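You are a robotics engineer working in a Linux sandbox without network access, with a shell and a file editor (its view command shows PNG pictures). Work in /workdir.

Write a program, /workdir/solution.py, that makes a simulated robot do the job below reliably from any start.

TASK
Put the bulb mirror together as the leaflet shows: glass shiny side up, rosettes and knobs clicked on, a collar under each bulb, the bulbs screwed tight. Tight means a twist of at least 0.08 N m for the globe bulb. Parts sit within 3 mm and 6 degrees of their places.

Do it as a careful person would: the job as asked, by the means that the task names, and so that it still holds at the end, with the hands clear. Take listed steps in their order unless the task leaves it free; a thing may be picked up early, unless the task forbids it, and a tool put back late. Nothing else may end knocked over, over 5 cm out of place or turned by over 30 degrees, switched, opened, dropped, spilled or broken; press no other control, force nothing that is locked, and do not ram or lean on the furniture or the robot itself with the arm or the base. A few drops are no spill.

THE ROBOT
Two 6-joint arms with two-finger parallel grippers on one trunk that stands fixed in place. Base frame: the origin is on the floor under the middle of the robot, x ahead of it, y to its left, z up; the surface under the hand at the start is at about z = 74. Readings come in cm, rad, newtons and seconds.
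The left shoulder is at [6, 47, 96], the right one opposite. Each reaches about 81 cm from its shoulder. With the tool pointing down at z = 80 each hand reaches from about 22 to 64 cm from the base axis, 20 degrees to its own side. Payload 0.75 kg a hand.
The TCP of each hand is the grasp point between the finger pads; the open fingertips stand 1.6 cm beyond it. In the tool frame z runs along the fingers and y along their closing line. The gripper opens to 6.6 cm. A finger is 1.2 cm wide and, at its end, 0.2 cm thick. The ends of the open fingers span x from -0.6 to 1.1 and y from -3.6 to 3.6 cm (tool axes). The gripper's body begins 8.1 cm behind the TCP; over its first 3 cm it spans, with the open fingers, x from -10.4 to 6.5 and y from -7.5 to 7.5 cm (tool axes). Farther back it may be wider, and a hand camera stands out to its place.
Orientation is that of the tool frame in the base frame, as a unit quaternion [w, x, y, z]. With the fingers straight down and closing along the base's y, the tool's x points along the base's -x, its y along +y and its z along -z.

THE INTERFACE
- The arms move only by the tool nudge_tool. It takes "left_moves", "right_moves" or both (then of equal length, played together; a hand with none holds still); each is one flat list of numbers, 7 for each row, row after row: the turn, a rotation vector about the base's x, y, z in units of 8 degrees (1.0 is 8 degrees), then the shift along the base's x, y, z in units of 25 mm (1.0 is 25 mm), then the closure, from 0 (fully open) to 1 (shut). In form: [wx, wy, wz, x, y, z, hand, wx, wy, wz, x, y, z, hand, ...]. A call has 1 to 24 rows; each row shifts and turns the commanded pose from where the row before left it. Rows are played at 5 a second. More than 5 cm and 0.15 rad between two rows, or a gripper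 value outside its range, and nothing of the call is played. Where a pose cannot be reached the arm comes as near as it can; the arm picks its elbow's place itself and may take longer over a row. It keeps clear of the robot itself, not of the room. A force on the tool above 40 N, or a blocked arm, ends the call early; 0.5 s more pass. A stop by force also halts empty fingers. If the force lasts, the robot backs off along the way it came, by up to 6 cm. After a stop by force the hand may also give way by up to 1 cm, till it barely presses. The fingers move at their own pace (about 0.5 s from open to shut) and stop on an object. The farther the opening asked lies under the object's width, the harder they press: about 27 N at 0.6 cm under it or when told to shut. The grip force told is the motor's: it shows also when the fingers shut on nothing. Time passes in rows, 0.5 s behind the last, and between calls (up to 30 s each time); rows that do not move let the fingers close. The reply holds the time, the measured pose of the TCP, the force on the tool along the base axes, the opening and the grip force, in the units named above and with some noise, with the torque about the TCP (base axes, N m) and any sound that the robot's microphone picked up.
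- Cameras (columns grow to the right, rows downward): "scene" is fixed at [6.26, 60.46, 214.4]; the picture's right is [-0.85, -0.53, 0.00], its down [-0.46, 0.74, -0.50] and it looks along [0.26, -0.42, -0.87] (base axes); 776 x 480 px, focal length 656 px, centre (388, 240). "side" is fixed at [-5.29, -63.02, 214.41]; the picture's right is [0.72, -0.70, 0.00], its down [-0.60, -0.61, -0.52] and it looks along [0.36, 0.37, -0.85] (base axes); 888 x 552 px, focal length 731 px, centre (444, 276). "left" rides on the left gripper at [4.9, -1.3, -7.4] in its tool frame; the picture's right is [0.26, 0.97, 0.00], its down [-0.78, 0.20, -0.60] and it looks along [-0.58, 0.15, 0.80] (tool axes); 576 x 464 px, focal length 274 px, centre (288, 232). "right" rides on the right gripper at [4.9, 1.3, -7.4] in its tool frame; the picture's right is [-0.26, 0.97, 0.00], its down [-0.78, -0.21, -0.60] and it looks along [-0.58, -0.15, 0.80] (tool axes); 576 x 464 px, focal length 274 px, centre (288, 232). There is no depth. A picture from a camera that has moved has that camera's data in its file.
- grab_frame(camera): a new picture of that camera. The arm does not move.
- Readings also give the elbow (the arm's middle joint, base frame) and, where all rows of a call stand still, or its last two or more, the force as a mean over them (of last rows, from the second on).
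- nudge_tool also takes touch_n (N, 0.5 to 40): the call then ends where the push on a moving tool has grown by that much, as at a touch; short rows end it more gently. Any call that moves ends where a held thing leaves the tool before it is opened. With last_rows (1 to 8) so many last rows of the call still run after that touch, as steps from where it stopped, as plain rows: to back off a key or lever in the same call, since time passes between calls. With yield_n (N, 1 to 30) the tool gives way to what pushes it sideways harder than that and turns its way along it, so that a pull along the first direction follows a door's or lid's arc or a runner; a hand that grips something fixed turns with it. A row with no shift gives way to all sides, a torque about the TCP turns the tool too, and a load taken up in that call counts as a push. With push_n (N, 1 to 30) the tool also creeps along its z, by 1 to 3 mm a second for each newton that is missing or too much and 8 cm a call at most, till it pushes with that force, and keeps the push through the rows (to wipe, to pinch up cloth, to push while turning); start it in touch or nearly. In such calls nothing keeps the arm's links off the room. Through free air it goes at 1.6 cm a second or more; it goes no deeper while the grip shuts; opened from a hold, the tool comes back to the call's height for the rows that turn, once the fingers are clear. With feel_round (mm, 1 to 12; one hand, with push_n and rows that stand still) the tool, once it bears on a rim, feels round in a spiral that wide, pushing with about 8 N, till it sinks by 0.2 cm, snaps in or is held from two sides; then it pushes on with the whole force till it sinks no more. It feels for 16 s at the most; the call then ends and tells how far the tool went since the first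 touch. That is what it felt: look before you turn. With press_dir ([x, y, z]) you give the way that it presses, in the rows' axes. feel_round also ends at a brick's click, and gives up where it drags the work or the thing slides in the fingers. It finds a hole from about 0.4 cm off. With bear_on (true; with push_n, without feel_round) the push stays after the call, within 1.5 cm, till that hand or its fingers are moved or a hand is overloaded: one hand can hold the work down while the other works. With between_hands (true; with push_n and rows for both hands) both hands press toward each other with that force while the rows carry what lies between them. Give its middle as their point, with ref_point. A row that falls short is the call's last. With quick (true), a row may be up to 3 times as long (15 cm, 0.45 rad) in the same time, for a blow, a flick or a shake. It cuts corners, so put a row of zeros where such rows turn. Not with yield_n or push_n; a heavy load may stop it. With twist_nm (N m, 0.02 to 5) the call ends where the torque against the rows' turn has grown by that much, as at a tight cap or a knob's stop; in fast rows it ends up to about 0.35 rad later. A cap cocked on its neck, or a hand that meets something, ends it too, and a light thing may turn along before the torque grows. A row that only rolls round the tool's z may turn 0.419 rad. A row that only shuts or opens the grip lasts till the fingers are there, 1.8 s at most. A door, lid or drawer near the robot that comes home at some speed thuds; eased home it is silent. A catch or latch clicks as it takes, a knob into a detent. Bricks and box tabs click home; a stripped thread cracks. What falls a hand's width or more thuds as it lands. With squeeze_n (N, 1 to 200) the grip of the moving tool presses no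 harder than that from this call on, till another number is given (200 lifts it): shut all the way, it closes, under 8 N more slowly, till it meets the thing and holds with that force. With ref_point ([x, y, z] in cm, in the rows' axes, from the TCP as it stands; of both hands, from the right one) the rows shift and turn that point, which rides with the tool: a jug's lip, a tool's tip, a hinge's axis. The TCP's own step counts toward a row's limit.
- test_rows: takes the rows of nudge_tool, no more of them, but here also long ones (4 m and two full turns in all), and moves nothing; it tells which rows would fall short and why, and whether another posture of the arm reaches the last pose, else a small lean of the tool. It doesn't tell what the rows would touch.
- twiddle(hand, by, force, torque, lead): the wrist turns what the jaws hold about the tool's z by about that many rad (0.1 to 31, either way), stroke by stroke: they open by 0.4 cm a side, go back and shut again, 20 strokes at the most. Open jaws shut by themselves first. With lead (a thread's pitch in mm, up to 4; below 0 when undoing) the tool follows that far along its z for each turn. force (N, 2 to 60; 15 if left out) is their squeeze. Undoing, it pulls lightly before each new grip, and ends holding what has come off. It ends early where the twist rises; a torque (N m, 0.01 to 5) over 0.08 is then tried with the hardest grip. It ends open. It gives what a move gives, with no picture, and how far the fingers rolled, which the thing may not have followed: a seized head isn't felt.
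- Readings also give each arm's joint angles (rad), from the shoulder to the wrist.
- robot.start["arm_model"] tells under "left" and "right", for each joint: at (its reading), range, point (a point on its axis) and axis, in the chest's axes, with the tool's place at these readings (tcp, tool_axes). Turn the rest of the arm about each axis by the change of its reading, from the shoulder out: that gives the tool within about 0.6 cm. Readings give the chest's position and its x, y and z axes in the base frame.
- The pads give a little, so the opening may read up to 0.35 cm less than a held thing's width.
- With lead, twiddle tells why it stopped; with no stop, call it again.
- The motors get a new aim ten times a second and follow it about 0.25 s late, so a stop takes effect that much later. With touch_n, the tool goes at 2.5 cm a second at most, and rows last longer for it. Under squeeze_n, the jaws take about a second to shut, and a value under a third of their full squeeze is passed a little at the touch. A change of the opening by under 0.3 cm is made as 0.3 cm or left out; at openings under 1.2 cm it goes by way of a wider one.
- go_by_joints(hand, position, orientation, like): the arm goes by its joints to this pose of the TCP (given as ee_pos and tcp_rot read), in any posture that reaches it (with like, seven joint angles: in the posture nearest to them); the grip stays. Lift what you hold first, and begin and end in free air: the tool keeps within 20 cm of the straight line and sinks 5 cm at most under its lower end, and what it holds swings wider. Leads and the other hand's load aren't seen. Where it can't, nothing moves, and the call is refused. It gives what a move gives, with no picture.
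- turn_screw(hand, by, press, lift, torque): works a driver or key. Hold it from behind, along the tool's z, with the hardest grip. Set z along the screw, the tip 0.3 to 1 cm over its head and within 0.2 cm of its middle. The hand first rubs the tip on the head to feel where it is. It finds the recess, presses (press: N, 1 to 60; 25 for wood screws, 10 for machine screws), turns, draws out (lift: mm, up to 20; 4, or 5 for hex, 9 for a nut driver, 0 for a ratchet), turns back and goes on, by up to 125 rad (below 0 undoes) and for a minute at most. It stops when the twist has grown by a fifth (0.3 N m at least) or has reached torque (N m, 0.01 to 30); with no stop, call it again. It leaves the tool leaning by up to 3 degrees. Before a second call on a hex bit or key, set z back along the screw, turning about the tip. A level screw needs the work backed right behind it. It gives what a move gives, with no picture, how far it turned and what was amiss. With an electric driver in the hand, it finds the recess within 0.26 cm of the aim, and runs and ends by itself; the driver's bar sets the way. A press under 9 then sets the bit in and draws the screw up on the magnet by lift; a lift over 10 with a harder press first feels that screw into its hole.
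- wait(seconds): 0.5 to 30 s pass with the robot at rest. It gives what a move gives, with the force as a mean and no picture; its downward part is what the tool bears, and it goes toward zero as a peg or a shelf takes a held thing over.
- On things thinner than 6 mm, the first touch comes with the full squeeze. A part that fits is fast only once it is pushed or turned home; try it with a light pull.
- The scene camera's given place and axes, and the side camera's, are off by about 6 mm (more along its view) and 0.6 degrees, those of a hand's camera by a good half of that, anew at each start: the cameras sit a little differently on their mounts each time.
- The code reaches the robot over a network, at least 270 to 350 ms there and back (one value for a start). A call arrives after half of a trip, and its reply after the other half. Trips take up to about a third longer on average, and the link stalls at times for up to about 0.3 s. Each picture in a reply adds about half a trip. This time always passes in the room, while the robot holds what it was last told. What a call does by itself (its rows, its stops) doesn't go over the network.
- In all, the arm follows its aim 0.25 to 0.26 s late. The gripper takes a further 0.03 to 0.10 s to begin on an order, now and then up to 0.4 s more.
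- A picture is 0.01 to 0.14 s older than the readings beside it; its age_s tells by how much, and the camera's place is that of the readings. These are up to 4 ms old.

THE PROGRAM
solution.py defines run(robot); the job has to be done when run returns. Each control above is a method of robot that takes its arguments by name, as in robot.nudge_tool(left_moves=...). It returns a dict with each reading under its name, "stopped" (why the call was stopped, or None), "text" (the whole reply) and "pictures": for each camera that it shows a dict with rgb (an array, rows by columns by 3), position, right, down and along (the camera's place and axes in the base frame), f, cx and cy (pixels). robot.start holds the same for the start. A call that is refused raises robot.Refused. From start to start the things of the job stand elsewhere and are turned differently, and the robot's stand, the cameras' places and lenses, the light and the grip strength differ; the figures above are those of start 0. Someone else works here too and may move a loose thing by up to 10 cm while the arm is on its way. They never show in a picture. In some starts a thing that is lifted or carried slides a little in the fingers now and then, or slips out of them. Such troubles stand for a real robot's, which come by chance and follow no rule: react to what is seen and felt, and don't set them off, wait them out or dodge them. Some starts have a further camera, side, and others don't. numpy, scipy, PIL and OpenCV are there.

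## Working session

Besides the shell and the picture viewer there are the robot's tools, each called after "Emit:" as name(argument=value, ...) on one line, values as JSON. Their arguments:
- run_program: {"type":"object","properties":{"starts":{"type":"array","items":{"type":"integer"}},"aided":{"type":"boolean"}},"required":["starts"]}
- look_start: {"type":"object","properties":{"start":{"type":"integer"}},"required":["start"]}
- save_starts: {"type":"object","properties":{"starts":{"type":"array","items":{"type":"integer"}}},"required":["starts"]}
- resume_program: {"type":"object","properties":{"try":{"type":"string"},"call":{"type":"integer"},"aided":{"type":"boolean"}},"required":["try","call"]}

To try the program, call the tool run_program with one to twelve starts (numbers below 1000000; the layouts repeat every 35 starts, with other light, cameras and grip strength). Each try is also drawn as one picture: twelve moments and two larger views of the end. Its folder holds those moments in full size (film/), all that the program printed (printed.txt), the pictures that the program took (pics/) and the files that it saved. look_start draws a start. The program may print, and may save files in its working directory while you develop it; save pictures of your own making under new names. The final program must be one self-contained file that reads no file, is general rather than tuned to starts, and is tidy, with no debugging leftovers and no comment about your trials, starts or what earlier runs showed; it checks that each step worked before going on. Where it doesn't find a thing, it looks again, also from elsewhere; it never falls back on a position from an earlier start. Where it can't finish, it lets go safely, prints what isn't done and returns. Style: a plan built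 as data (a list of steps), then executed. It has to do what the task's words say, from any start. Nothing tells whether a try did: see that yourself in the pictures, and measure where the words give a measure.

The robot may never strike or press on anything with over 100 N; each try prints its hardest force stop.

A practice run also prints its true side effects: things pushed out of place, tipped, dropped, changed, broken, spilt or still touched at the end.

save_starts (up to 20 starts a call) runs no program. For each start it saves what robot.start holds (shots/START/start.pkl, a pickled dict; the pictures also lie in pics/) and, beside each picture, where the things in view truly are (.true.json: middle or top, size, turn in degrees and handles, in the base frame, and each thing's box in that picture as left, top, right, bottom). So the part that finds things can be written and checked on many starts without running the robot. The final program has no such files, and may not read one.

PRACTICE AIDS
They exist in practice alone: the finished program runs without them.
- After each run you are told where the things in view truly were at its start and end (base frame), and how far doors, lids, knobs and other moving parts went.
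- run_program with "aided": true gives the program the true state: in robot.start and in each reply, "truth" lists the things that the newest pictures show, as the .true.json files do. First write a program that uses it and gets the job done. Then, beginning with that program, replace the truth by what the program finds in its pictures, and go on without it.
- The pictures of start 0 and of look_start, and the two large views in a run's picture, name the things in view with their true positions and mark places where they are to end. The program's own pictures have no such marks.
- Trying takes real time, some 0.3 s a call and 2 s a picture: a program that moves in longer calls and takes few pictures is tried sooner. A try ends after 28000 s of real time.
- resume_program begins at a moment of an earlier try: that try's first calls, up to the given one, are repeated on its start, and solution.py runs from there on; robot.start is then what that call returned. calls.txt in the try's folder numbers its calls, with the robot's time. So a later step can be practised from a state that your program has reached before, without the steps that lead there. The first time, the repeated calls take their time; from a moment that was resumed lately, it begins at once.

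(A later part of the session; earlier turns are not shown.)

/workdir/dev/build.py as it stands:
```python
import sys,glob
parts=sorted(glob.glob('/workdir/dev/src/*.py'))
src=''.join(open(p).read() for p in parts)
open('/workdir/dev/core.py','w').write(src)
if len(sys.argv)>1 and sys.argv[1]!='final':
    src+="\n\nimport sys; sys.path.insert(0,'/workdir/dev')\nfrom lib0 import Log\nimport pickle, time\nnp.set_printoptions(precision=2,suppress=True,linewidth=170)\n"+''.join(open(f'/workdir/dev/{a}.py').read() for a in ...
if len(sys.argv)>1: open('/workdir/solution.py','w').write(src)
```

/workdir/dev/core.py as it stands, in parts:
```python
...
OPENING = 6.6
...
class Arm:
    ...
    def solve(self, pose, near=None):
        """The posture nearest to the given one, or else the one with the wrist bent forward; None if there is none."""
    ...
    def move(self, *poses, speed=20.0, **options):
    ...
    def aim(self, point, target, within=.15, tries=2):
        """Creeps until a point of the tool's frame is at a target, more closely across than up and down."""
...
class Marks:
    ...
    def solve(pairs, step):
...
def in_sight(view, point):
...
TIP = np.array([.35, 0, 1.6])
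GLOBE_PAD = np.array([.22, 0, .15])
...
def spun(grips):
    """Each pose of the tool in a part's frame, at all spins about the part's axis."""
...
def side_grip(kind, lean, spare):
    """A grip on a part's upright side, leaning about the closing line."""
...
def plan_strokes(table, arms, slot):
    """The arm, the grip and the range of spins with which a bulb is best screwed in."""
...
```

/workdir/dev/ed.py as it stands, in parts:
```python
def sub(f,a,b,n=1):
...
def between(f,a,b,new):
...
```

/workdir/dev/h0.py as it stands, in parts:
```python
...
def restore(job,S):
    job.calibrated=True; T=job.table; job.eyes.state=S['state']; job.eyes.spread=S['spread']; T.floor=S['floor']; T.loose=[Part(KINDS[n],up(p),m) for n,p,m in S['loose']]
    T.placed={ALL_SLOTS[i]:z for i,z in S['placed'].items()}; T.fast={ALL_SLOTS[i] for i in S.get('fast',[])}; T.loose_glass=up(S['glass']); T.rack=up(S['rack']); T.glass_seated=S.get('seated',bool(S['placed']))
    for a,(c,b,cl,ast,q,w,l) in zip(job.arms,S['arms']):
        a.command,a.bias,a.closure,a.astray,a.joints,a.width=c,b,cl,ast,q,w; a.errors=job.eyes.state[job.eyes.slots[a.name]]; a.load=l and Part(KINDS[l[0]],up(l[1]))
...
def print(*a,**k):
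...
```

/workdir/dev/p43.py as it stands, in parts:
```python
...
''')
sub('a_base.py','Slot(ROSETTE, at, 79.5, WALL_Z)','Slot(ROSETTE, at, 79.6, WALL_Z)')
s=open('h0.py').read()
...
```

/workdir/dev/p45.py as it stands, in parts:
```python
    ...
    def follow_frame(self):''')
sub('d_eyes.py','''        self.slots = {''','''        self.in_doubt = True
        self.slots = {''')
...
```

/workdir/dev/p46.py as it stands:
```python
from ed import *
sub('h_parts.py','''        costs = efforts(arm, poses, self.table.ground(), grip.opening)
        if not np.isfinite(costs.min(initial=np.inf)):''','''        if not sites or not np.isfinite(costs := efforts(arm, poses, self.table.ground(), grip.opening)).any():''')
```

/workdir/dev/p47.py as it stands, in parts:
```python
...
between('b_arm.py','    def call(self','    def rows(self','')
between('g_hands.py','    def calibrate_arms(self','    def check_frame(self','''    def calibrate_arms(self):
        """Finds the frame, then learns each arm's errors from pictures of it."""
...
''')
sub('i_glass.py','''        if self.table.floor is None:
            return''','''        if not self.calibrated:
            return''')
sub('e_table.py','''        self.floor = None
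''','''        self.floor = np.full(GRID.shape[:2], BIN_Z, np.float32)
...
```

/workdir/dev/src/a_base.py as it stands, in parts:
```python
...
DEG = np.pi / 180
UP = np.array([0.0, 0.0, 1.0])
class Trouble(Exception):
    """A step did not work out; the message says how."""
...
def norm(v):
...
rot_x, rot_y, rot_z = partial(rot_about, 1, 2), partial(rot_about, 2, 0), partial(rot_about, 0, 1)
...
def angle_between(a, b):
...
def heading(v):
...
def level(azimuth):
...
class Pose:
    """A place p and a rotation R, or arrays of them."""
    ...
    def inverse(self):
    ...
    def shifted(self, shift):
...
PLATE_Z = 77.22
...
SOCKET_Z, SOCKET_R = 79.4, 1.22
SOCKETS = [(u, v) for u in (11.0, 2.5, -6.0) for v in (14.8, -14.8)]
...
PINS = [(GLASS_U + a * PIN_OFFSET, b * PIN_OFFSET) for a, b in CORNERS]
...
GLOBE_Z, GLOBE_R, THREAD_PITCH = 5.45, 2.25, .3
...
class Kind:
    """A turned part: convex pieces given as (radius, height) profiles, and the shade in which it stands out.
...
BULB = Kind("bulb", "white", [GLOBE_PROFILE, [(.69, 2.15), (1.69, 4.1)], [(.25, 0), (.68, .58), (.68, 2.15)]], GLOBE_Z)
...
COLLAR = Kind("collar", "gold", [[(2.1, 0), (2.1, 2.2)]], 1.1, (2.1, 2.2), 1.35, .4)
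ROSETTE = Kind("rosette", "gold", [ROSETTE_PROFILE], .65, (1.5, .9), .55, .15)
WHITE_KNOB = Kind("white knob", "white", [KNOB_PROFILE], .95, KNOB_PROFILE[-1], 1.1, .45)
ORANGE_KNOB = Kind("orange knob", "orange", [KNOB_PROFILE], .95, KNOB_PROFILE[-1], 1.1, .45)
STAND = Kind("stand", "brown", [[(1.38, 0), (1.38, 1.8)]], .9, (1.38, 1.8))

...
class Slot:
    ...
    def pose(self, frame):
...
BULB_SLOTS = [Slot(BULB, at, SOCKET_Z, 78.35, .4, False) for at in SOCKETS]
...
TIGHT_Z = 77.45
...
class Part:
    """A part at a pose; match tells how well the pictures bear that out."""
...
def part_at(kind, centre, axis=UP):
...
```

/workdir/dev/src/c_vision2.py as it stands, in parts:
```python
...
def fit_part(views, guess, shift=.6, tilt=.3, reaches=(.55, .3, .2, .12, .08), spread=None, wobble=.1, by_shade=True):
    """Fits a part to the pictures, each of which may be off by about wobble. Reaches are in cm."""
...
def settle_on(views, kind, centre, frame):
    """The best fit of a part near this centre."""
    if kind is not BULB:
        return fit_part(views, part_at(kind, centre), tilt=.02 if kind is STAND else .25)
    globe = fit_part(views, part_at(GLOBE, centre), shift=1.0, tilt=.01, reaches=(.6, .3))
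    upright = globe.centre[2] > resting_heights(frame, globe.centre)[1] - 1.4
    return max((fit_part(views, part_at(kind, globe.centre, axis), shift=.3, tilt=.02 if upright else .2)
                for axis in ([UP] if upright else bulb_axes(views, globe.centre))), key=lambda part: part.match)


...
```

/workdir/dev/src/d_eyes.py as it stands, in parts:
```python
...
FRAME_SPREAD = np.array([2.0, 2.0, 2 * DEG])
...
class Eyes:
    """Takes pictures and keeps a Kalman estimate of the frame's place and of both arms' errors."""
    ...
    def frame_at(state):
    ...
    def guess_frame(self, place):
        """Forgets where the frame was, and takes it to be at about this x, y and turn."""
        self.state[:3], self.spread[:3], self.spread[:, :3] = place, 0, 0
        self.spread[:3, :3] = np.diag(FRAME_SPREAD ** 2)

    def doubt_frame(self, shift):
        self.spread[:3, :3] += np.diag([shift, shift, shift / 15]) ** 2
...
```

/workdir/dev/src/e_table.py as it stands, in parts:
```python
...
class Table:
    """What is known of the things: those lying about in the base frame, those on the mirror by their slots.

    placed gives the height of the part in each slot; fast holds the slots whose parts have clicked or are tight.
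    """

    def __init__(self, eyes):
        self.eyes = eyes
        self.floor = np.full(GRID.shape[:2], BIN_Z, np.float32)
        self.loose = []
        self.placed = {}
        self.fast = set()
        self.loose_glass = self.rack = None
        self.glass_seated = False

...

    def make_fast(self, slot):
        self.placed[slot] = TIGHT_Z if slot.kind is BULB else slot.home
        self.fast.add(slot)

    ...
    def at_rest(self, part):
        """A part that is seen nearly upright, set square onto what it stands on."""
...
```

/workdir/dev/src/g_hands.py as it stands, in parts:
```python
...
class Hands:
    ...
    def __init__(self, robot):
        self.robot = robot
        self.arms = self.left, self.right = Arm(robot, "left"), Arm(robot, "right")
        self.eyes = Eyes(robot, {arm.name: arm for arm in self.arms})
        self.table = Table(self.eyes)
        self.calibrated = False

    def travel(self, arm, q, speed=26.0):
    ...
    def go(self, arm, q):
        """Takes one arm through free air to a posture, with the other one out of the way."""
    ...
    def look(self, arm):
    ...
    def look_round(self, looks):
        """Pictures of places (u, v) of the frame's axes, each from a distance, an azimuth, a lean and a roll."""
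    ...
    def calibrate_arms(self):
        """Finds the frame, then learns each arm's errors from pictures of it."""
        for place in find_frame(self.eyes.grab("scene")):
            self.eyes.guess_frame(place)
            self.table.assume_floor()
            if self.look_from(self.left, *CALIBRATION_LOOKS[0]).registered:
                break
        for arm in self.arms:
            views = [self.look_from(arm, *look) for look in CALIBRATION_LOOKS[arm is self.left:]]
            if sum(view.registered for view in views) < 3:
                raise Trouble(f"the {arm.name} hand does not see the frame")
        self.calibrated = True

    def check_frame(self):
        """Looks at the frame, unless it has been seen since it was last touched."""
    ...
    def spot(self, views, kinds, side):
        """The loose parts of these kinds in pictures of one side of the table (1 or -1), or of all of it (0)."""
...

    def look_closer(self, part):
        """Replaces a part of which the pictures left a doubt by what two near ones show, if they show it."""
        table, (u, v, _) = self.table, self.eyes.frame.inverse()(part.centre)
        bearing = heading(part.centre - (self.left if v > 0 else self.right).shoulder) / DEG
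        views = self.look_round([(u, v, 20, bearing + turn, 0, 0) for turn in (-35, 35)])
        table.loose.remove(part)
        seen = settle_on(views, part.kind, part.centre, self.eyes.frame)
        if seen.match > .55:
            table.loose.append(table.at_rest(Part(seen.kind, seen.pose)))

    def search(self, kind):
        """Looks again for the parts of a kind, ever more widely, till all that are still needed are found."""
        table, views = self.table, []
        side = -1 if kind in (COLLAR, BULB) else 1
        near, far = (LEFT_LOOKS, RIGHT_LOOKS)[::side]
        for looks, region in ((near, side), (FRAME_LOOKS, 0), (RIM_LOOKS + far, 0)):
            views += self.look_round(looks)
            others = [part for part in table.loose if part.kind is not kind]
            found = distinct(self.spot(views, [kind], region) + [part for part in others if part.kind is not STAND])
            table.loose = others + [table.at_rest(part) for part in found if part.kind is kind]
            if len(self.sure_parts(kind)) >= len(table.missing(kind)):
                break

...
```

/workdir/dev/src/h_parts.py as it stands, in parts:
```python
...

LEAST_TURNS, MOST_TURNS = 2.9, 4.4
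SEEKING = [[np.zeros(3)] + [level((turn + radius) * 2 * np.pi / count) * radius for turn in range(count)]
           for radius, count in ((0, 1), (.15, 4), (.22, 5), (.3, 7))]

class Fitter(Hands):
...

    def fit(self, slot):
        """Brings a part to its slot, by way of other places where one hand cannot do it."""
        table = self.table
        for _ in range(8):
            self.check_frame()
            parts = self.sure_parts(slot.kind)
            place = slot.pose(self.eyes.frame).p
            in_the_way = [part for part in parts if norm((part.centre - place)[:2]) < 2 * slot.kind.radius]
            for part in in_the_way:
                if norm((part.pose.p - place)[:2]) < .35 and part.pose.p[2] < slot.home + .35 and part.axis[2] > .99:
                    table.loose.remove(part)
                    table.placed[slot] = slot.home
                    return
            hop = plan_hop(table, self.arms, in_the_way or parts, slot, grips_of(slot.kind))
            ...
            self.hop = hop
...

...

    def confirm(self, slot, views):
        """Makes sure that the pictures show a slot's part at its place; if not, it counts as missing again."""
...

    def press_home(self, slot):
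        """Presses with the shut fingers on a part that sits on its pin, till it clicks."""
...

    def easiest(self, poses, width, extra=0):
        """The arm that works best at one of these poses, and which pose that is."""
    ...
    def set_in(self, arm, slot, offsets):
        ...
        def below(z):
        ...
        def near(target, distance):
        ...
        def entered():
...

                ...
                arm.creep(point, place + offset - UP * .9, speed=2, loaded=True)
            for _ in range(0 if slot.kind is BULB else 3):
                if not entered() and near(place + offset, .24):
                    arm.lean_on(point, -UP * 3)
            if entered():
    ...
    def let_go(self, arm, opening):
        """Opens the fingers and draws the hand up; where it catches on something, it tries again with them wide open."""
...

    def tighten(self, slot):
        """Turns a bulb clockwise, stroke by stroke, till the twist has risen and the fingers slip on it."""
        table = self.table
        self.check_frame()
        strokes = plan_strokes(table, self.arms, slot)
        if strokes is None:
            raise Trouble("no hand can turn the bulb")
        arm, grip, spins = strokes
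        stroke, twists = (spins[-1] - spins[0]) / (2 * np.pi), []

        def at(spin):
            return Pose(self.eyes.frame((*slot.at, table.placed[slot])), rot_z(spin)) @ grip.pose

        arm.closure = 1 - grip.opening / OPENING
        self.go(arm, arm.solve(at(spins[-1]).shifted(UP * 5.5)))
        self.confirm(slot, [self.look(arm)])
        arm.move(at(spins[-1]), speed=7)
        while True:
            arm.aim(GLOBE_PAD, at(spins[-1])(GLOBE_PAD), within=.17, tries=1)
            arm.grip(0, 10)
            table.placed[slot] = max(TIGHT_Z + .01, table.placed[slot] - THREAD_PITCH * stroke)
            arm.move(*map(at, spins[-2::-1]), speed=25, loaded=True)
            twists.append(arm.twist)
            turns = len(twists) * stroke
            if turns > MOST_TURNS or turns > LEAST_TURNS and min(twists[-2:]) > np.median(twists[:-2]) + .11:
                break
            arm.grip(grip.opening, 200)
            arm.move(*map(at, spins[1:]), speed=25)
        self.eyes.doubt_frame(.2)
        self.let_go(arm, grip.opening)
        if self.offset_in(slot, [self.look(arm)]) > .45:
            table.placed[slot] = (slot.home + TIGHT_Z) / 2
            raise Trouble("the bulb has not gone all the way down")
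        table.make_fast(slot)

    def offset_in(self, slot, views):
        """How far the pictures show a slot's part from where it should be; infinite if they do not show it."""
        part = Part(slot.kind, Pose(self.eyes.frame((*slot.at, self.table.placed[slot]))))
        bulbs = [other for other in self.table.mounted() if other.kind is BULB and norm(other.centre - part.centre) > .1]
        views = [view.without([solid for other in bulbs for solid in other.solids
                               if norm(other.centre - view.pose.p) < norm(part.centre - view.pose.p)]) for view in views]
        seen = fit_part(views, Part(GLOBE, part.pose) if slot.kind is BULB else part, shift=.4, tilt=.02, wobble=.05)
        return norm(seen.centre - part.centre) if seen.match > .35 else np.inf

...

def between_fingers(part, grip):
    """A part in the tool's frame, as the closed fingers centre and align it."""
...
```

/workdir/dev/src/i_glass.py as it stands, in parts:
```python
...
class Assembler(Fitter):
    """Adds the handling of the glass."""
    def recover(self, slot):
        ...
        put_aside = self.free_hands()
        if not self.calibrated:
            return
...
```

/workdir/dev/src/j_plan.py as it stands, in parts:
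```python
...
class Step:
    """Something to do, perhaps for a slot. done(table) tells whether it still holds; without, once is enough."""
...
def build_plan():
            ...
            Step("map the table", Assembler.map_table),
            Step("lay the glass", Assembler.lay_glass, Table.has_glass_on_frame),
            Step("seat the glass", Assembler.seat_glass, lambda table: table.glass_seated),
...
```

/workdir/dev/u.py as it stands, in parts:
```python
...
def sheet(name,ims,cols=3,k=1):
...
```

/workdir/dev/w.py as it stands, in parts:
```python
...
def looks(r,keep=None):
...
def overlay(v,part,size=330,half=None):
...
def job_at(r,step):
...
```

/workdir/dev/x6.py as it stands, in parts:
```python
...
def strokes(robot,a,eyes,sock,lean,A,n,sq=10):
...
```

View /workdir/v/a.png

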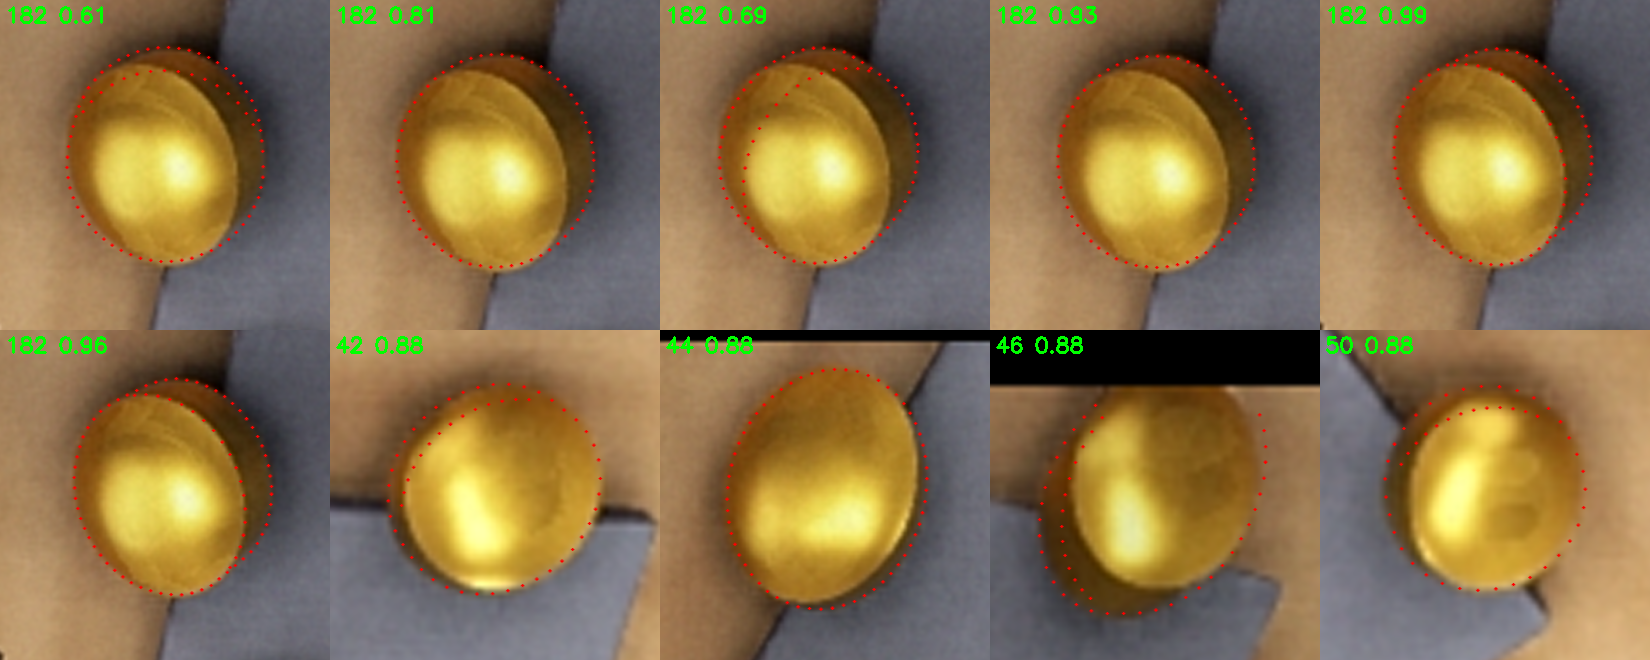

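```bash
cd /workdir/dev; cp -r src src_bak4; cat > p48.py <<'E'
from ed import *
sub('c_vision2.py','''    if kind is not BULB:
        return fit_part(views, part_at(kind, centre), tilt=.02 if kind is STAND else .25)
''','''    if kind is not BULB:
        fits = [fit_part(views, part_at(kind, centre), tilt=.02 if kind is STAND else .25)]
        if kind is not STAND and .3 < fits[0].match < .95:
            fits += [fit_part(views, part_at(kind, fits[0].centre, UP + level(a * DEG) * .45), tilt=.25) for a in range(0, 360, 90)]
        return max(fits, key=lambda part: part.match - .06 * (part is not fits[0]))
''')
# near looks
between('g_hands.py','    def look_closer(self, part):','    def search(','''    def look_near(self, point):
        """Two pictures of a point from close by."""
        u, v, _ = self.eyes.frame.inverse()(point)
        bearing = heading(point - (self.left if v > 0 else self.right).shoulder) / DEG
        return self.look_round([(u, v, 20, bearing + turn, 0, 0) for turn in (-35, 35)])

    def look_closer(self, part):
        """Replaces a part of which the pictures left a doubt by what near ones show, if they show it."""
        table, views = self.table, self.look_near(part.centre)
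        table.loose.remove(part)
        seen = settle_on(views, part.kind, part.centre, self.eyes.frame)
        if seen.match > .55:
            table.loose.append(table.at_rest(Part(seen.kind, seen.pose)))

''')
between('h_parts.py','    def confirm(self, slot, views):','    def press_home','''    def shows(self, slot, views, within):
        """Whether these pictures, or else new ones from close by, show a slot's part so near to where it should be."""
        return self.offset_in(slot, views) < within or self.offset_in(slot, self.look_near(slot.pose(self.eyes.frame).p)) < within

    def confirm(self, slot, views):
        """Makes sure that a slot's part is seen at its place; if not, it counts as missing again."""
        if not self.shows(slot, views, 1.0 if slot.kind is BULB else .5):
            self.table.vacate(slot)
            raise Trouble(f"the {slot.kind.name} is not at its place")

''')
sub('h_parts.py','return norm(seen.centre - part.centre) if seen.match > .35 else np.inf',
    'return norm((seen.centre - part.centre) * (1, 1, 1 if slot.kind is BULB else .6)) if seen.match > .35 else np.inf')
sub('h_parts.py','''            for _ in range(0 if slot.kind is BULB else 3):
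                if not entered() and near(place + offset, .24):
''','''            for push in range(0 if slot.kind is BULB else 5):
                if not entered() and near(place + offset, .24) and (push < 3 or below(slot.top - .17)):
''')
between('h_parts.py','    def tighten(self, slot):','    def offset_in','''    def tighten(self, slot):
        """Turns a bulb clockwise till the twist has risen and the fingers slip on it, and sees that it has gone down."""
        table = self.table
        view = self.turn_bulb(slot)
        while not feels_tight(table.strokes[slot]):
            view = self.turn_bulb(slot)
        if not self.shows(slot, [view], .45):
            table.placed[slot], table.strokes[slot] = (slot.home + TIGHT_Z) / 2, []
            raise Trouble("the bulb has not gone all the way down")
        table.make_fast(slot)

    def turn_bulb(self, slot):
        """Makes strokes on a bulb till it feels tight or the frame has crept; gives a picture taken afterward."""
        table = self.table
        self.check_frame()
        plan = plan_strokes(table, self.arms, slot)
        if plan is None:
            raise Trouble("no hand can turn the bulb")
        arm, grip, spins = plan
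        turns = (spins[-1] - spins[0]) / (2 * np.pi)

        def at(spin):
            return Pose(self.eyes.frame((*slot.at, table.placed[slot])), rot_z(spin)) @ grip.pose

        def come_over():
            arm.closure = 1 - grip.opening / OPENING
            self.go(arm, arm.solve(at(spins[-1]).shifted(UP * 5.5)))

        def drawn_aside():
            return norm((arm.pose(GLOBE_PAD) - at(0)(GLOBE_PAD))[:2]) > .42

        come_over()
        if self.offset_in(slot, [self.look(arm)]) > 1:
            self.confirm(slot, [])
            come_over()
        arm.move(at(spins[-1]), speed=7)
        while True:
            arm.aim(GLOBE_PAD, at(spins[-1])(GLOBE_PAD), within=.17, tries=1)
            arm.grip(0, 10)
            crept = drawn_aside()
            table.placed[slot] = max(TIGHT_Z + .01, table.placed[slot] - THREAD_PITCH * turns)
            arm.move(*map(at, spins[-2::-1]), speed=25, loaded=True)
            table.strokes[slot].append((turns, arm.twist))
            if crept or drawn_aside() or feels_tight(table.strokes[slot]):
                break
            arm.grip(grip.opening, 200)
            arm.move(*map(at, spins[1:]), speed=25)
        self.eyes.doubt_frame(.5 if crept else .2)
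        self.let_go(arm, grip.opening)
        return self.look(arm)

''')
sub('h_parts.py','''def between_fingers(''','''def feels_tight(strokes):
    """Whether a bulb has had enough turns, and the twist of the last two strokes stands out from that of the others."""
    turns, twists = np.transpose(strokes)
    return turns.sum() > MOST_TURNS or turns.sum() > LEAST_TURNS and min(twists[-2:]) > np.median(twists[:-2]) + .11


def between_fingers(''')
sub('e_table.py','''fast holds the slots whose parts have clicked or are tight.
''','''fast holds the slots whose parts have clicked or are tight;
    strokes lists for each bulb's slot how far it was turned and with what twist.
''')
sub('e_table.py','''        self.fast = set()
''','''        self.fast = set()
        self.strokes = {slot: [] for slot in BULB_SLOTS}
''')
sub('e_table.py','''    def make_fast(self''','''    def vacate(self, slot):
        del self.placed[slot]
        self.strokes[slot] = []

    def make_fast(self''')
# drawing the frame nearer
sub('a_base.py','''STAND = Kind(''','''SOCKET = Kind("socket", "white", [[(SOCKET_R, 0), (SOCKET_R, SOCKET_Z - PLATE_Z)]], 1.1, None, 1.3, .6)
STAND = Kind(''')
sub('h_parts.py','''LEAST_TURNS, MOST_TURNS = 2.9, 4.4
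''','''LEAST_TURNS, MOST_TURNS = 2.9, 4.4
EASY_REACH, MOST_DRAWN = 71.5, 4.1
''')
sub('h_parts.py','''    def fit(self, slot):''','''    def draw_frame_nearer(self):
        """Where a far pin lies at the limit of the arms' reach, draws the frame a little nearer by a socket."""
        for _ in range(3):
            self.check_frame()
            frame = self.eyes.frame
            beyond = [min(norm((frame((*at, 0)) - arm.shoulder)[:2]) for arm in self.arms) - EASY_REACH for at in PINS[:2]]
            way = min(1.2 * max(beyond), MOST_DRAWN - norm(frame.p - self.first_place))
            if way < .6:
                return
            socket = Pose(frame((*SOCKETS[4 + np.argmax(beyond)], PLATE_Z)))
            grip = side_grip(SOCKET, 10 * DEG, 1.8)
            poses = socket @ spun(grip.pose)
            arm, best = self.easiest(poses, grip.opening)
            arm.closure = 1 - grip.opening / OPENING
            self.go(arm, arm.solve(poses[best].shifted(UP * 5)))
            arm.move(poses[best], speed=5)
            arm.aim(TIP, poses[best](TIP))
            arm.grip(0, 20)
            start = arm.pose
            arm.move(start.shifted(-frame.R[:, 0] * way), speed=3, loaded=True)
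            self.eyes.guess_frame(self.eyes.state[:3] + (arm.pose.p - start.p) * (1, 1, 0))
            self.let_go(arm, grip.opening)

    def fit(self, slot):''')
sub('d_eyes.py','''        self.spread[:3, :3] = np.diag(FRAME_SPREAD ** 2)
''','''        self.spread[:3, :3] = np.diag(FRAME_SPREAD ** 2)
        self.in_doubt = True
''')
sub('g_hands.py','''        self.calibrated = False
''','''        self.first_place = None
''')
sub('g_hands.py','        self.calibrated = True\n','        self.first_place = self.eyes.frame.p\n')
sub('i_glass.py','if not self.calibrated:','if self.first_place is None:')
sub('j_plan.py','''            Step("lay the glass"''','''            Step("bring the frame within reach", Assembler.draw_frame_nearer),
            Step("lay the glass"''')
sub('h0.py','job.calibrated=True; T=job.table;','T=job.table; job.first_place=Eyes.frame_at(S["state"]).p;')
E
PYTHONPATH=. python3 p48.py; python3 build.py; cat > q44.py <<'E'
from w import *
import glob,time
for d in sorted(glob.glob('/workdir/runs/04[01]_*')):
    r=os.path.basename(d); V=looks(r,lambda L:L['tag']=='map the table')
    if len(V)<8: continue
    job=job_at(r,2); job.eyes.state=V[-1].S['state']; t0=time.time()
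    Lv,Rv=[v for v in V if v.arm=='left'],[v for v in V if v.arm=='right']
    found=job.spot(Lv,(ROSETTE,WHITE_KNOB,ORANGE_KNOB),1)+job.spot(Rv,(COLLAR,),-1)
    T=[t for v in V for t in v.truth or []]; out=[]
    for p in found:
        TT=[t for t in T if p.kind.name.split()[-1] in t['name'] and 'frame' not in t['name']]
        t=min(TT,key=lambda t:norm(p.centre-t['centre'])) if TT else None
        out.append('%s%.2f t%.0f%s'%(p.kind.name[0],p.match,angle_between(p.axis,UP)/DEG,'/%d'%t['tilt'] if t and norm(p.centre-t['centre'])<1.5 else ''))
    print(r,'%.0fs'%(time.time()-t0),' | '.join(out))
E
python3 q44.py
```

```text
040_start49 1s r0.98 t1 | r0.97 t0/0 | r0.96 t1 | r0.94 t0/0 | w0.88 t5 | o0.89 t3 | c0.96 t0/0 | c0.93 t15/16 | c0.93 t2/0 | c0.92 t2/0 | c0.88 t1/0 | c0.82 t0/0
040_start53 2s r0.96 t0/0 | r0.96 t0 | r0.95 t1 | r0.92 t1/0 | w0.83 t4 | o0.93 t5 | c0.97 t16/17 | c0.95 t1/0 | c0.94 t1/0 | c0.92 t1/0 | c0.91 t1/0 | c0.85 t15/17
041_start43 1s r0.98 t1/0 | r0.96 t0 | r0.95 t1 | r0.94 t0/0 | w0.94 t2 | o0.89 t2 | c0.97 t18/20 | c0.93 t2/0 | c0.93 t2/0 | c0.91 t1/0 | c0.91 t2/0 | c0.87 t3/0
041_start46 2s r0.99 t1/0 | r0.97 t0 | r0.95 t1 | r0.94 t1/0 | w0.96 t2 | o0.91 t3 | c0.98 t2/0 | c0.94 t1/0 | c0.93 t1/0 | c0.92 t2/0 | c0.92 t1/0 | c0.88 t1/0
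041_start57 1s r0.99 t1 | r0.98 t27/27 | r0.97 t1 | r0.97 t1/0 | w0.89 t5 | o0.90 t3 | c0.96 t2/0 | c0.96 t2/0 | c0.96 t0/0 | c0.95 t1/0 | c0.92 t1/0 | c0.92 t1/0
041_start60 2s r0.99 t0 | r0.98 t1/0 | r0.97 t0/0 | r0.97 t0 | w0.82 t1 | o0.87 t3 | c0.93 t15/17 | c0.93 t1/0 | c0.91 t13/14 | c0.90 t2/0 | c0.89 t2/0 | c0.88 t2/0
041_start64 3s r0.96 t1/0 | r0.95 t1 | r0.94 t1 | r0.94 t1/0 | w0.85 t6 | o0.90 t5 | c0.96 t15/16 | c0.96 t1/0 | c0.94 t1/0 | c0.94 t1/0 | c0.90 t1/0 | c0.90 t1/0
041_start73 2s r1.00 t0 | r0.98 t1/0 | r0.96 t1/0 | r0.95 t1 | w0.82 t3 | o0.96 t23 | c0.95 t1/0 | c0.95 t1/0 | c0.93 t2/0 | c0.92 t2/0 | c0.90 t1/0 | c0.88 t14/15
```

```bash
cd /workdir/dev; cat > q45.py <<'E'
from w import *
r='41_73'; V=looks(r,lambda L:L['tag']=='map the table'); job=job_at(r,2); job.eyes.state=V[-1].S['state']
Lv=[v for v in V if v.arm=='left']; p=job.spot(Lv,(ORANGE_KNOB,),1)[0]; print(p.centre,p.axis)
u=fit_part(Lv,part_at(ORANGE_KNOB,p.centre),tilt=.25); print(u.centre,u.axis,u.match)
sheet('a',[overlay(m,s) for s in (p,u) for m in Lv if in_sight(m,p.centre)],4)
E
python3 q45.py; grep -A4 "orange knob" ../runs/041_start73/detail.txt | cut -c1-200
```

```text
[36.11 47.01 75.45] [-0.39 -0.02  0.92]
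[36.02 46.97 75.47] [ 0.12 -0.02  0.99] 0.42857142857142855
#34 call 1088 t 2387 set the orange knob at (-12.0, -4.5)
  hop left [36.1 47.  75.5] t22 a-170 m0.90 lean -20 tw 0 open 4.0 -> goal cost 0.7 @1088
   m0.79   again [-1.1 -0.2 -0.1] 4 
   load 0.80 [0.36 0.04 1.47] lean -21 y 0  
   load 0.87 [0.37 0.01 1.39] lean -20 y -0  
```

View /workdir/v/a.png

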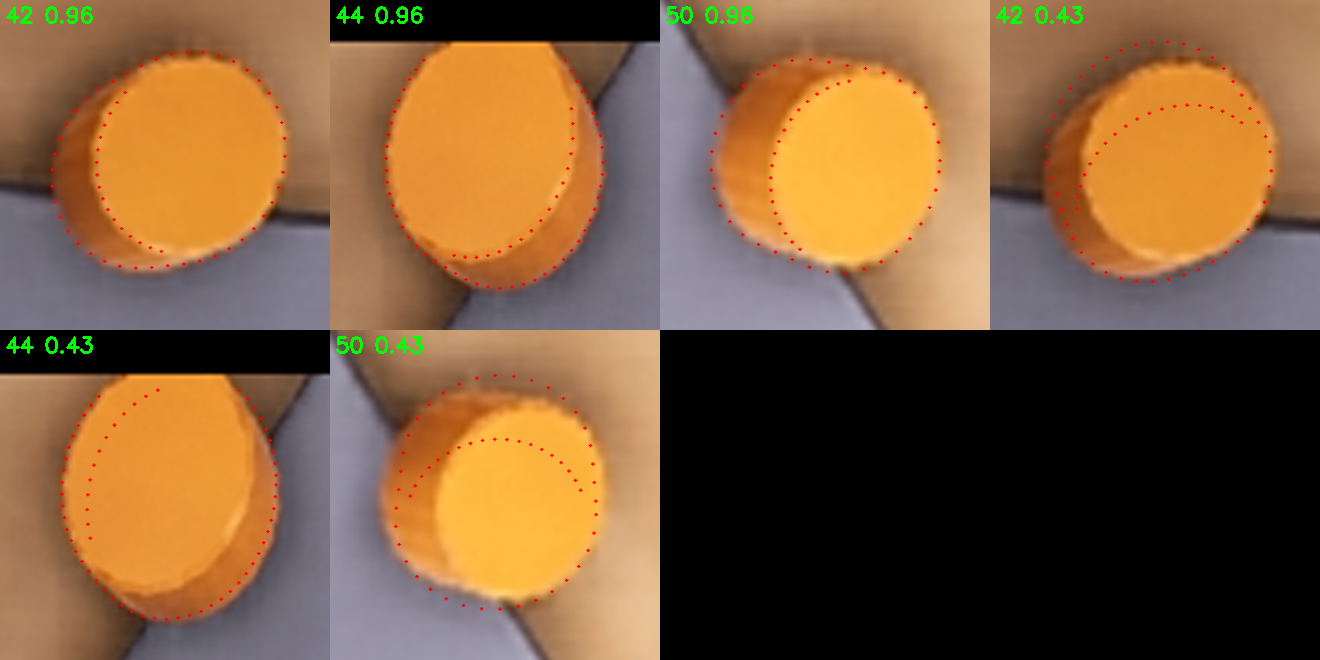

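```bash
cd /workdir/dev; echo '{"*":{"tries":5}}' > cfg.json; python3 build.py h0; python3 lint.py core.py | head
```

```text
undefined []
unused ['run', 'on_level']
long [1074, 1082, 1093, 1166, 1244, 1462, 1966, 2022, 2289, 2294] lines 2567
```

Emit:
run_program(starts=[64,54,81,63], aided=true)

```text
start 64: the program ran to its end; ended at 2809 s after 1240 calls; force stops 0; side effects: none; picture: runs/042_start64/film.png
truly, at the start (base frame, cm): bulb mirror frame middle [54.9, 9.9, 76.8], turned -86.0 degrees; square looking glass middle [60.8, 41.7, 76.8], turned -91.0 degrees; bulb collar middle [52.4, -14.8, 75.9], turned 130.0 degrees; bulb collar middle [50.8, -22.5, 75.9], turned -90.0 degrees; bulb collar middle [52.7, -33.5, 75.6], turned 134.0 degrees; bulb collar middle [45.8, -13.9, 75.9], turned -99.0 degrees; bulb collar middle [41.6, -20.7, 75.9], turned -161.0 degrees; bulb collar middle [39.9, -30.1, 75.9], turned 41.0 degrees; globe bulb middle [66.8, -15.9, 78.6], turned -90.0 degrees; globe bulb middle [68.9, -35.2, 75.7], turned 4.0 degrees; globe bulb middle [77.1, -29.9, 75.7], turned -73.0 degrees; globe bulb middle [59.8, -15.9, 78.6], turned -90.0 degrees; globe bulb middle [59.8, -22.5, 78.6], turned -90.0 degrees; globe bulb middle [59.8, -29.1, 78.6], turned -90.0 degrees; corner rosette middle [47.8, 49.8, 75.5], turned -91.0 degrees; corner rosette middle [47.7, 44.5, 75.5], turned -91.0 degrees
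truly, at the end (base frame, cm): bulb mirror frame middle [52.3, 8.2, 76.8], turned -94.0 degrees; square looking glass middle [54.7, 8.1, 78.6], turned -94.0 degrees; bulb collar middle [53.8, -6.7, 78.3], turned 130.0 degrees; bulb collar middle [47.4, 23.4, 78.3], turned -120.0 degrees; bulb collar middle [45.3, -6.1, 78.3], turned -157.0 degrees; bulb collar middle [64.4, 22.2, 78.3], turned -69.0 degrees; bulb collar middle [55.9, 22.8, 78.3], turned -162.0 degrees; bulb collar middle [62.2, -7.2, 78.3], turned -160.0 degrees; globe bulb middle [45.2, -6.1, 81.3], turned -130.0 degrees; globe bulb middle [53.7, -6.7, 81.3], turned 136.0 degrees; globe bulb middle [47.3, 23.4, 81.3], turned -107.0 degrees; globe bulb middle [64.3, 22.2, 81.3], turned 39.0 degrees; globe bulb middle [62.2, -7.3, 81.3], turned -26.0 degrees; globe bulb middle [55.8, 22.8, 81.3], turned -131.0 degrees; corner rosette middle [45.4, 18.8, 79.5], turned -121.0 degrees; corner rosette middle [64.1, -2.7, 79.5], turned -132.0 degrees
@72 bring the frame within reach: stopped in row 11 (right hand): the held thing left the tool; the commanded pose is now the measured one
@89 bring the frame within reach: stopped in row 9 (right hand): the held thing left the tool; the commanded pose is now the measured one
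@215 set the rosette at (12.6, -10.1): the fingers did not close on the rosette
@1075 set the bulb at (-6.0, -14.8): no bulb is within reach
@1240 left [] cpu 202

start 54: the program ran to its end; ended at 2384 s after 1084 calls; force stops 0; side effects: none; picture: runs/042_start54/film.png
truly, at the start (base frame, cm): bulb mirror frame middle [54.4, -4.6, 76.8], turned -92.0 degrees; square looking glass middle [60.5, 26.3, 76.8], turned -90.0 degrees; bulb collar middle [49.6, -29.9, 75.9], turned -86.0 degrees; bulb collar middle [50.1, -36.5, 75.9], turned -86.0 degrees; bulb collar middle [50.6, -43.1, 75.9], turned -86.0 degrees; bulb collar middle [41.9, -28.7, 75.9], turned -58.0 degrees; bulb collar middle [43.1, -37.0, 75.9], turned -86.0 degrees; bulb collar middle [38.9, -46.7, 75.6], turned 174.0 degrees; globe bulb middle [66.5, -38.9, 76.5], turned 28.0 degrees; globe bulb middle [76.3, -41.3, 75.7], turned -104.0 degrees; globe bulb middle [67.7, -47.3, 76.0], turned 105.0 degrees; globe bulb middle [58.6, -29.3, 78.6], turned -86.0 degrees; globe bulb middle [59.1, -35.9, 78.6], turned -86.0 degrees; globe bulb middle [59.6, -42.4, 78.6], turned -86.0 degrees; corner rosette middle [47.4, 34.2, 75.5], turned -90.0 degrees; corner rosette middle [47.4, 28.9, 75.5], turned -90.0 degrees
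truly, at the end (base frame, cm): bulb mirror frame middle [52.7, -3.7, 76.8], turned -88.0 degrees; square looking glass middle [55.1, -3.5, 78.6], turned -88.0 degrees; bulb collar middle [64.4, -17.9, 78.3], turned -35.0 degrees; bulb collar middle [54.6, 11.2, 78.3], turned -44.0 degrees; bulb collar middle [55.9, -18.3, 78.3], turned -65.0 degrees; bulb collar middle [63.1, 11.5, 78.3], turned -47.0 degrees; bulb collar middle [46.1, 10.8, 78.3], turned -57.0 degrees; bulb collar middle [47.4, -18.7, 78.3], turned 146.0 degrees; globe bulb middle [46.1, 10.9, 81.3], turned -111.0 degrees; globe bulb middle [47.4, -18.7, 81.3], turned -101.0 degrees; globe bulb middle [55.8, -18.3, 81.3], turned 167.0 degrees; globe bulb middle [54.6, 11.2, 81.3], turned -97.0 degrees; globe bulb middle [64.3, -18.0, 81.3], turned -106.0 degrees; globe bulb middle [63.1, 11.6, 81.3], turned -68.0 degrees; corner rosette middle [44.7, 6.1, 79.5], turned -118.0 degrees; corner rosette middle [64.8, 7.0, 79.5], turned 3.0 degrees
@1084 left [] cpu 156

start 81: the program ran to its end; ended at 2943 s after 1286 calls; force stops 0; side effects: none; picture: runs/042_start81/film.png
truly, at the start (base frame, cm): bulb mirror frame middle [55.0, 4.3, 76.8], turned -90.0 degrees; square looking glass middle [60.5, 36.3, 76.8], turned -90.0 degrees; bulb collar middle [48.7, -22.4, 75.9], turned 91.0 degrees; bulb collar middle [50.0, -28.1, 75.9], turned -88.0 degrees; bulb collar middle [50.3, -34.7, 75.9], turned -88.0 degrees; bulb collar middle [42.8, -21.8, 75.9], turned -88.0 degrees; bulb collar middle [43.0, -28.4, 75.9], turned -88.0 degrees; bulb collar middle [41.8, -34.4, 75.9], turned 6.0 degrees; globe bulb middle [64.3, -31.5, 77.1], turned 129.0 degrees;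 globe bulb middle [73.5, -20.9, 75.7], turned 162.0 degrees; globe bulb middle [77.2, -31.8, 75.7], turned -44.0 degrees; globe bulb middle [58.8, -21.2, 78.6], turned -88.0 degrees; globe bulb middle [59.0, -27.8, 78.6], turned -88.0 degrees; globe bulb middle [59.3, -34.4, 78.6], turned -88.0 degrees; corner rosette middle [46.1, 44.8, 75.5], turned -9.0 degrees; corner rosette middle [47.4, 38.9, 75.5], turned -90.0 degrees
truly, at the end (base frame, cm): bulb mirror frame middle [52.8, 4.1, 76.8], turned -92.0 degrees; square looking glass middle [55.3, 4.0, 78.6], turned -92.0 degrees; bulb collar middle [55.8, 18.8, 78.3], turned 92.0 degrees; bulb collar middle [54.8, -10.7, 78.3], turned -107.0 degrees; bulb collar middle [63.2, -11.0, 78.3], turned -147.0 degrees; bulb collar middle [64.3, 18.5, 78.3], turned -66.0 degrees; bulb collar middle [47.3, 19.1, 78.3], turned -140.0 degrees; bulb collar middle [46.3, -10.5, 78.3], turned 48.0 degrees; globe bulb middle [54.8, -10.7, 81.3], turned -48.0 degrees; globe bulb middle [46.3, -10.5, 81.3], turned -176.0 degrees; globe bulb middle [47.3, 19.1, 81.3], turned -47.0 degrees; globe bulb middle [63.3, -11.0, 81.3], turned -6.0 degrees; globe bulb middle [55.8, 18.8, 81.3], turned 74.0 degrees; globe bulb middle [64.3, 18.6, 81.3], turned -117.0 degrees; corner rosette middle [45.6, 14.5, 79.5], turned -33.0 degrees; corner rosette middle [65.7, 13.8, 79.5], turned 11.0 degrees
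@72 bring the frame within reach: stopped in row 9 (right hand): the held thing left the tool; the commanded pose is now the measured one
@227 set the rosette at (-7.6, 10.1): the fingers did not close on the rosette
@953 sits_in no
@967 sits_in no
@981 sits_in no
@1011 sits_in no
@1018 set the bulb at (-6.0, 14.8): the bulb does not go into its place
@1286 left [] cpu 203

start 63: the program ran to its end; ended at 2610 s after 1176 calls; force stops 0; side effects: none; picture: runs/042_start63/film.png
truly, at the start (base frame, cm): bulb mirror frame middle [51.6, 0.3, 76.8], turned -88.0 degrees; square looking glass middle [54.6, 31.4, 76.8], turned -92.0 degrees; bulb collar middle [44.7, -24.5, 75.9], turned -157.0 degrees; bulb collar middle [45.8, -32.5, 75.9], turned -90.0 degrees; bulb collar middle [47.3, -41.3, 75.9], turned 91.0 degrees; bulb collar middle [38.8, -25.9, 75.9], turned -90.0 degrees; bulb collar middle [38.8, -32.5, 75.9], turned -90.0 degrees; bulb collar middle [39.9, -41.6, 75.9], turned -65.0 degrees; globe bulb middle [71.5, -21.8, 75.7], turned 161.0 degrees; globe bulb middle [70.8, -29.2, 75.7], turned -130.0 degrees; globe bulb middle [68.4, -39.8, 75.7], turned -111.0 degrees; globe bulb middle [54.8, -25.9, 78.6], turned -90.0 degrees; globe bulb middle [54.8, -32.5, 78.6], turned -90.0 degrees; globe bulb middle [55.2, -49.4, 75.7], turned -160.0 degrees; corner rosette middle [37.7, 40.4, 75.5], turned 175.0 degrees; corner rosette middle [42.4, 39.9, 75.5], turned -98.0 degrees
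truly, at the end (base frame, cm): bulb mirror frame middle [51.5, 0.3, 76.8], turned -88.0 degrees; square looking glass middle [54.1, 0.4, 78.6], turned -88.0 degrees; bulb collar middle [62.1, 15.3, 78.3], turned -128.0 degrees; bulb collar middle [63.0, -14.2, 78.3], turned -14.0 degrees; bulb collar middle [53.6, 15.1, 78.3], turned 150.0 degrees; bulb collar middle [54.5, -14.4, 78.3], turned -90.0 degrees; bulb collar middle [45.1, 14.9, 78.3], turned -121.0 degrees; bulb collar middle [45.9, -14.7, 78.3], turned -3.0 degrees; globe bulb middle [46.0, -14.7, 81.3], turned 143.0 degrees; globe bulb middle [54.5, -14.5, 81.3], turned -108.0 degrees; globe bulb middle [53.6, 15.1, 81.3], turned -132.0 degrees; globe bulb middle [63.0, -14.2, 81.3], turned -121.0 degrees; globe bulb middle [62.1, 15.4, 81.3], turned 172.0 degrees; globe bulb middle [45.1, 14.9, 81.3], turned 45.0 degrees; corner rosette middle [44.3, -10.0, 79.5], turned 14.0 degrees; corner rosette middle [64.4, -9.5, 79.5], turned -169.0 degrees
@1176 left [] cpu 184
```

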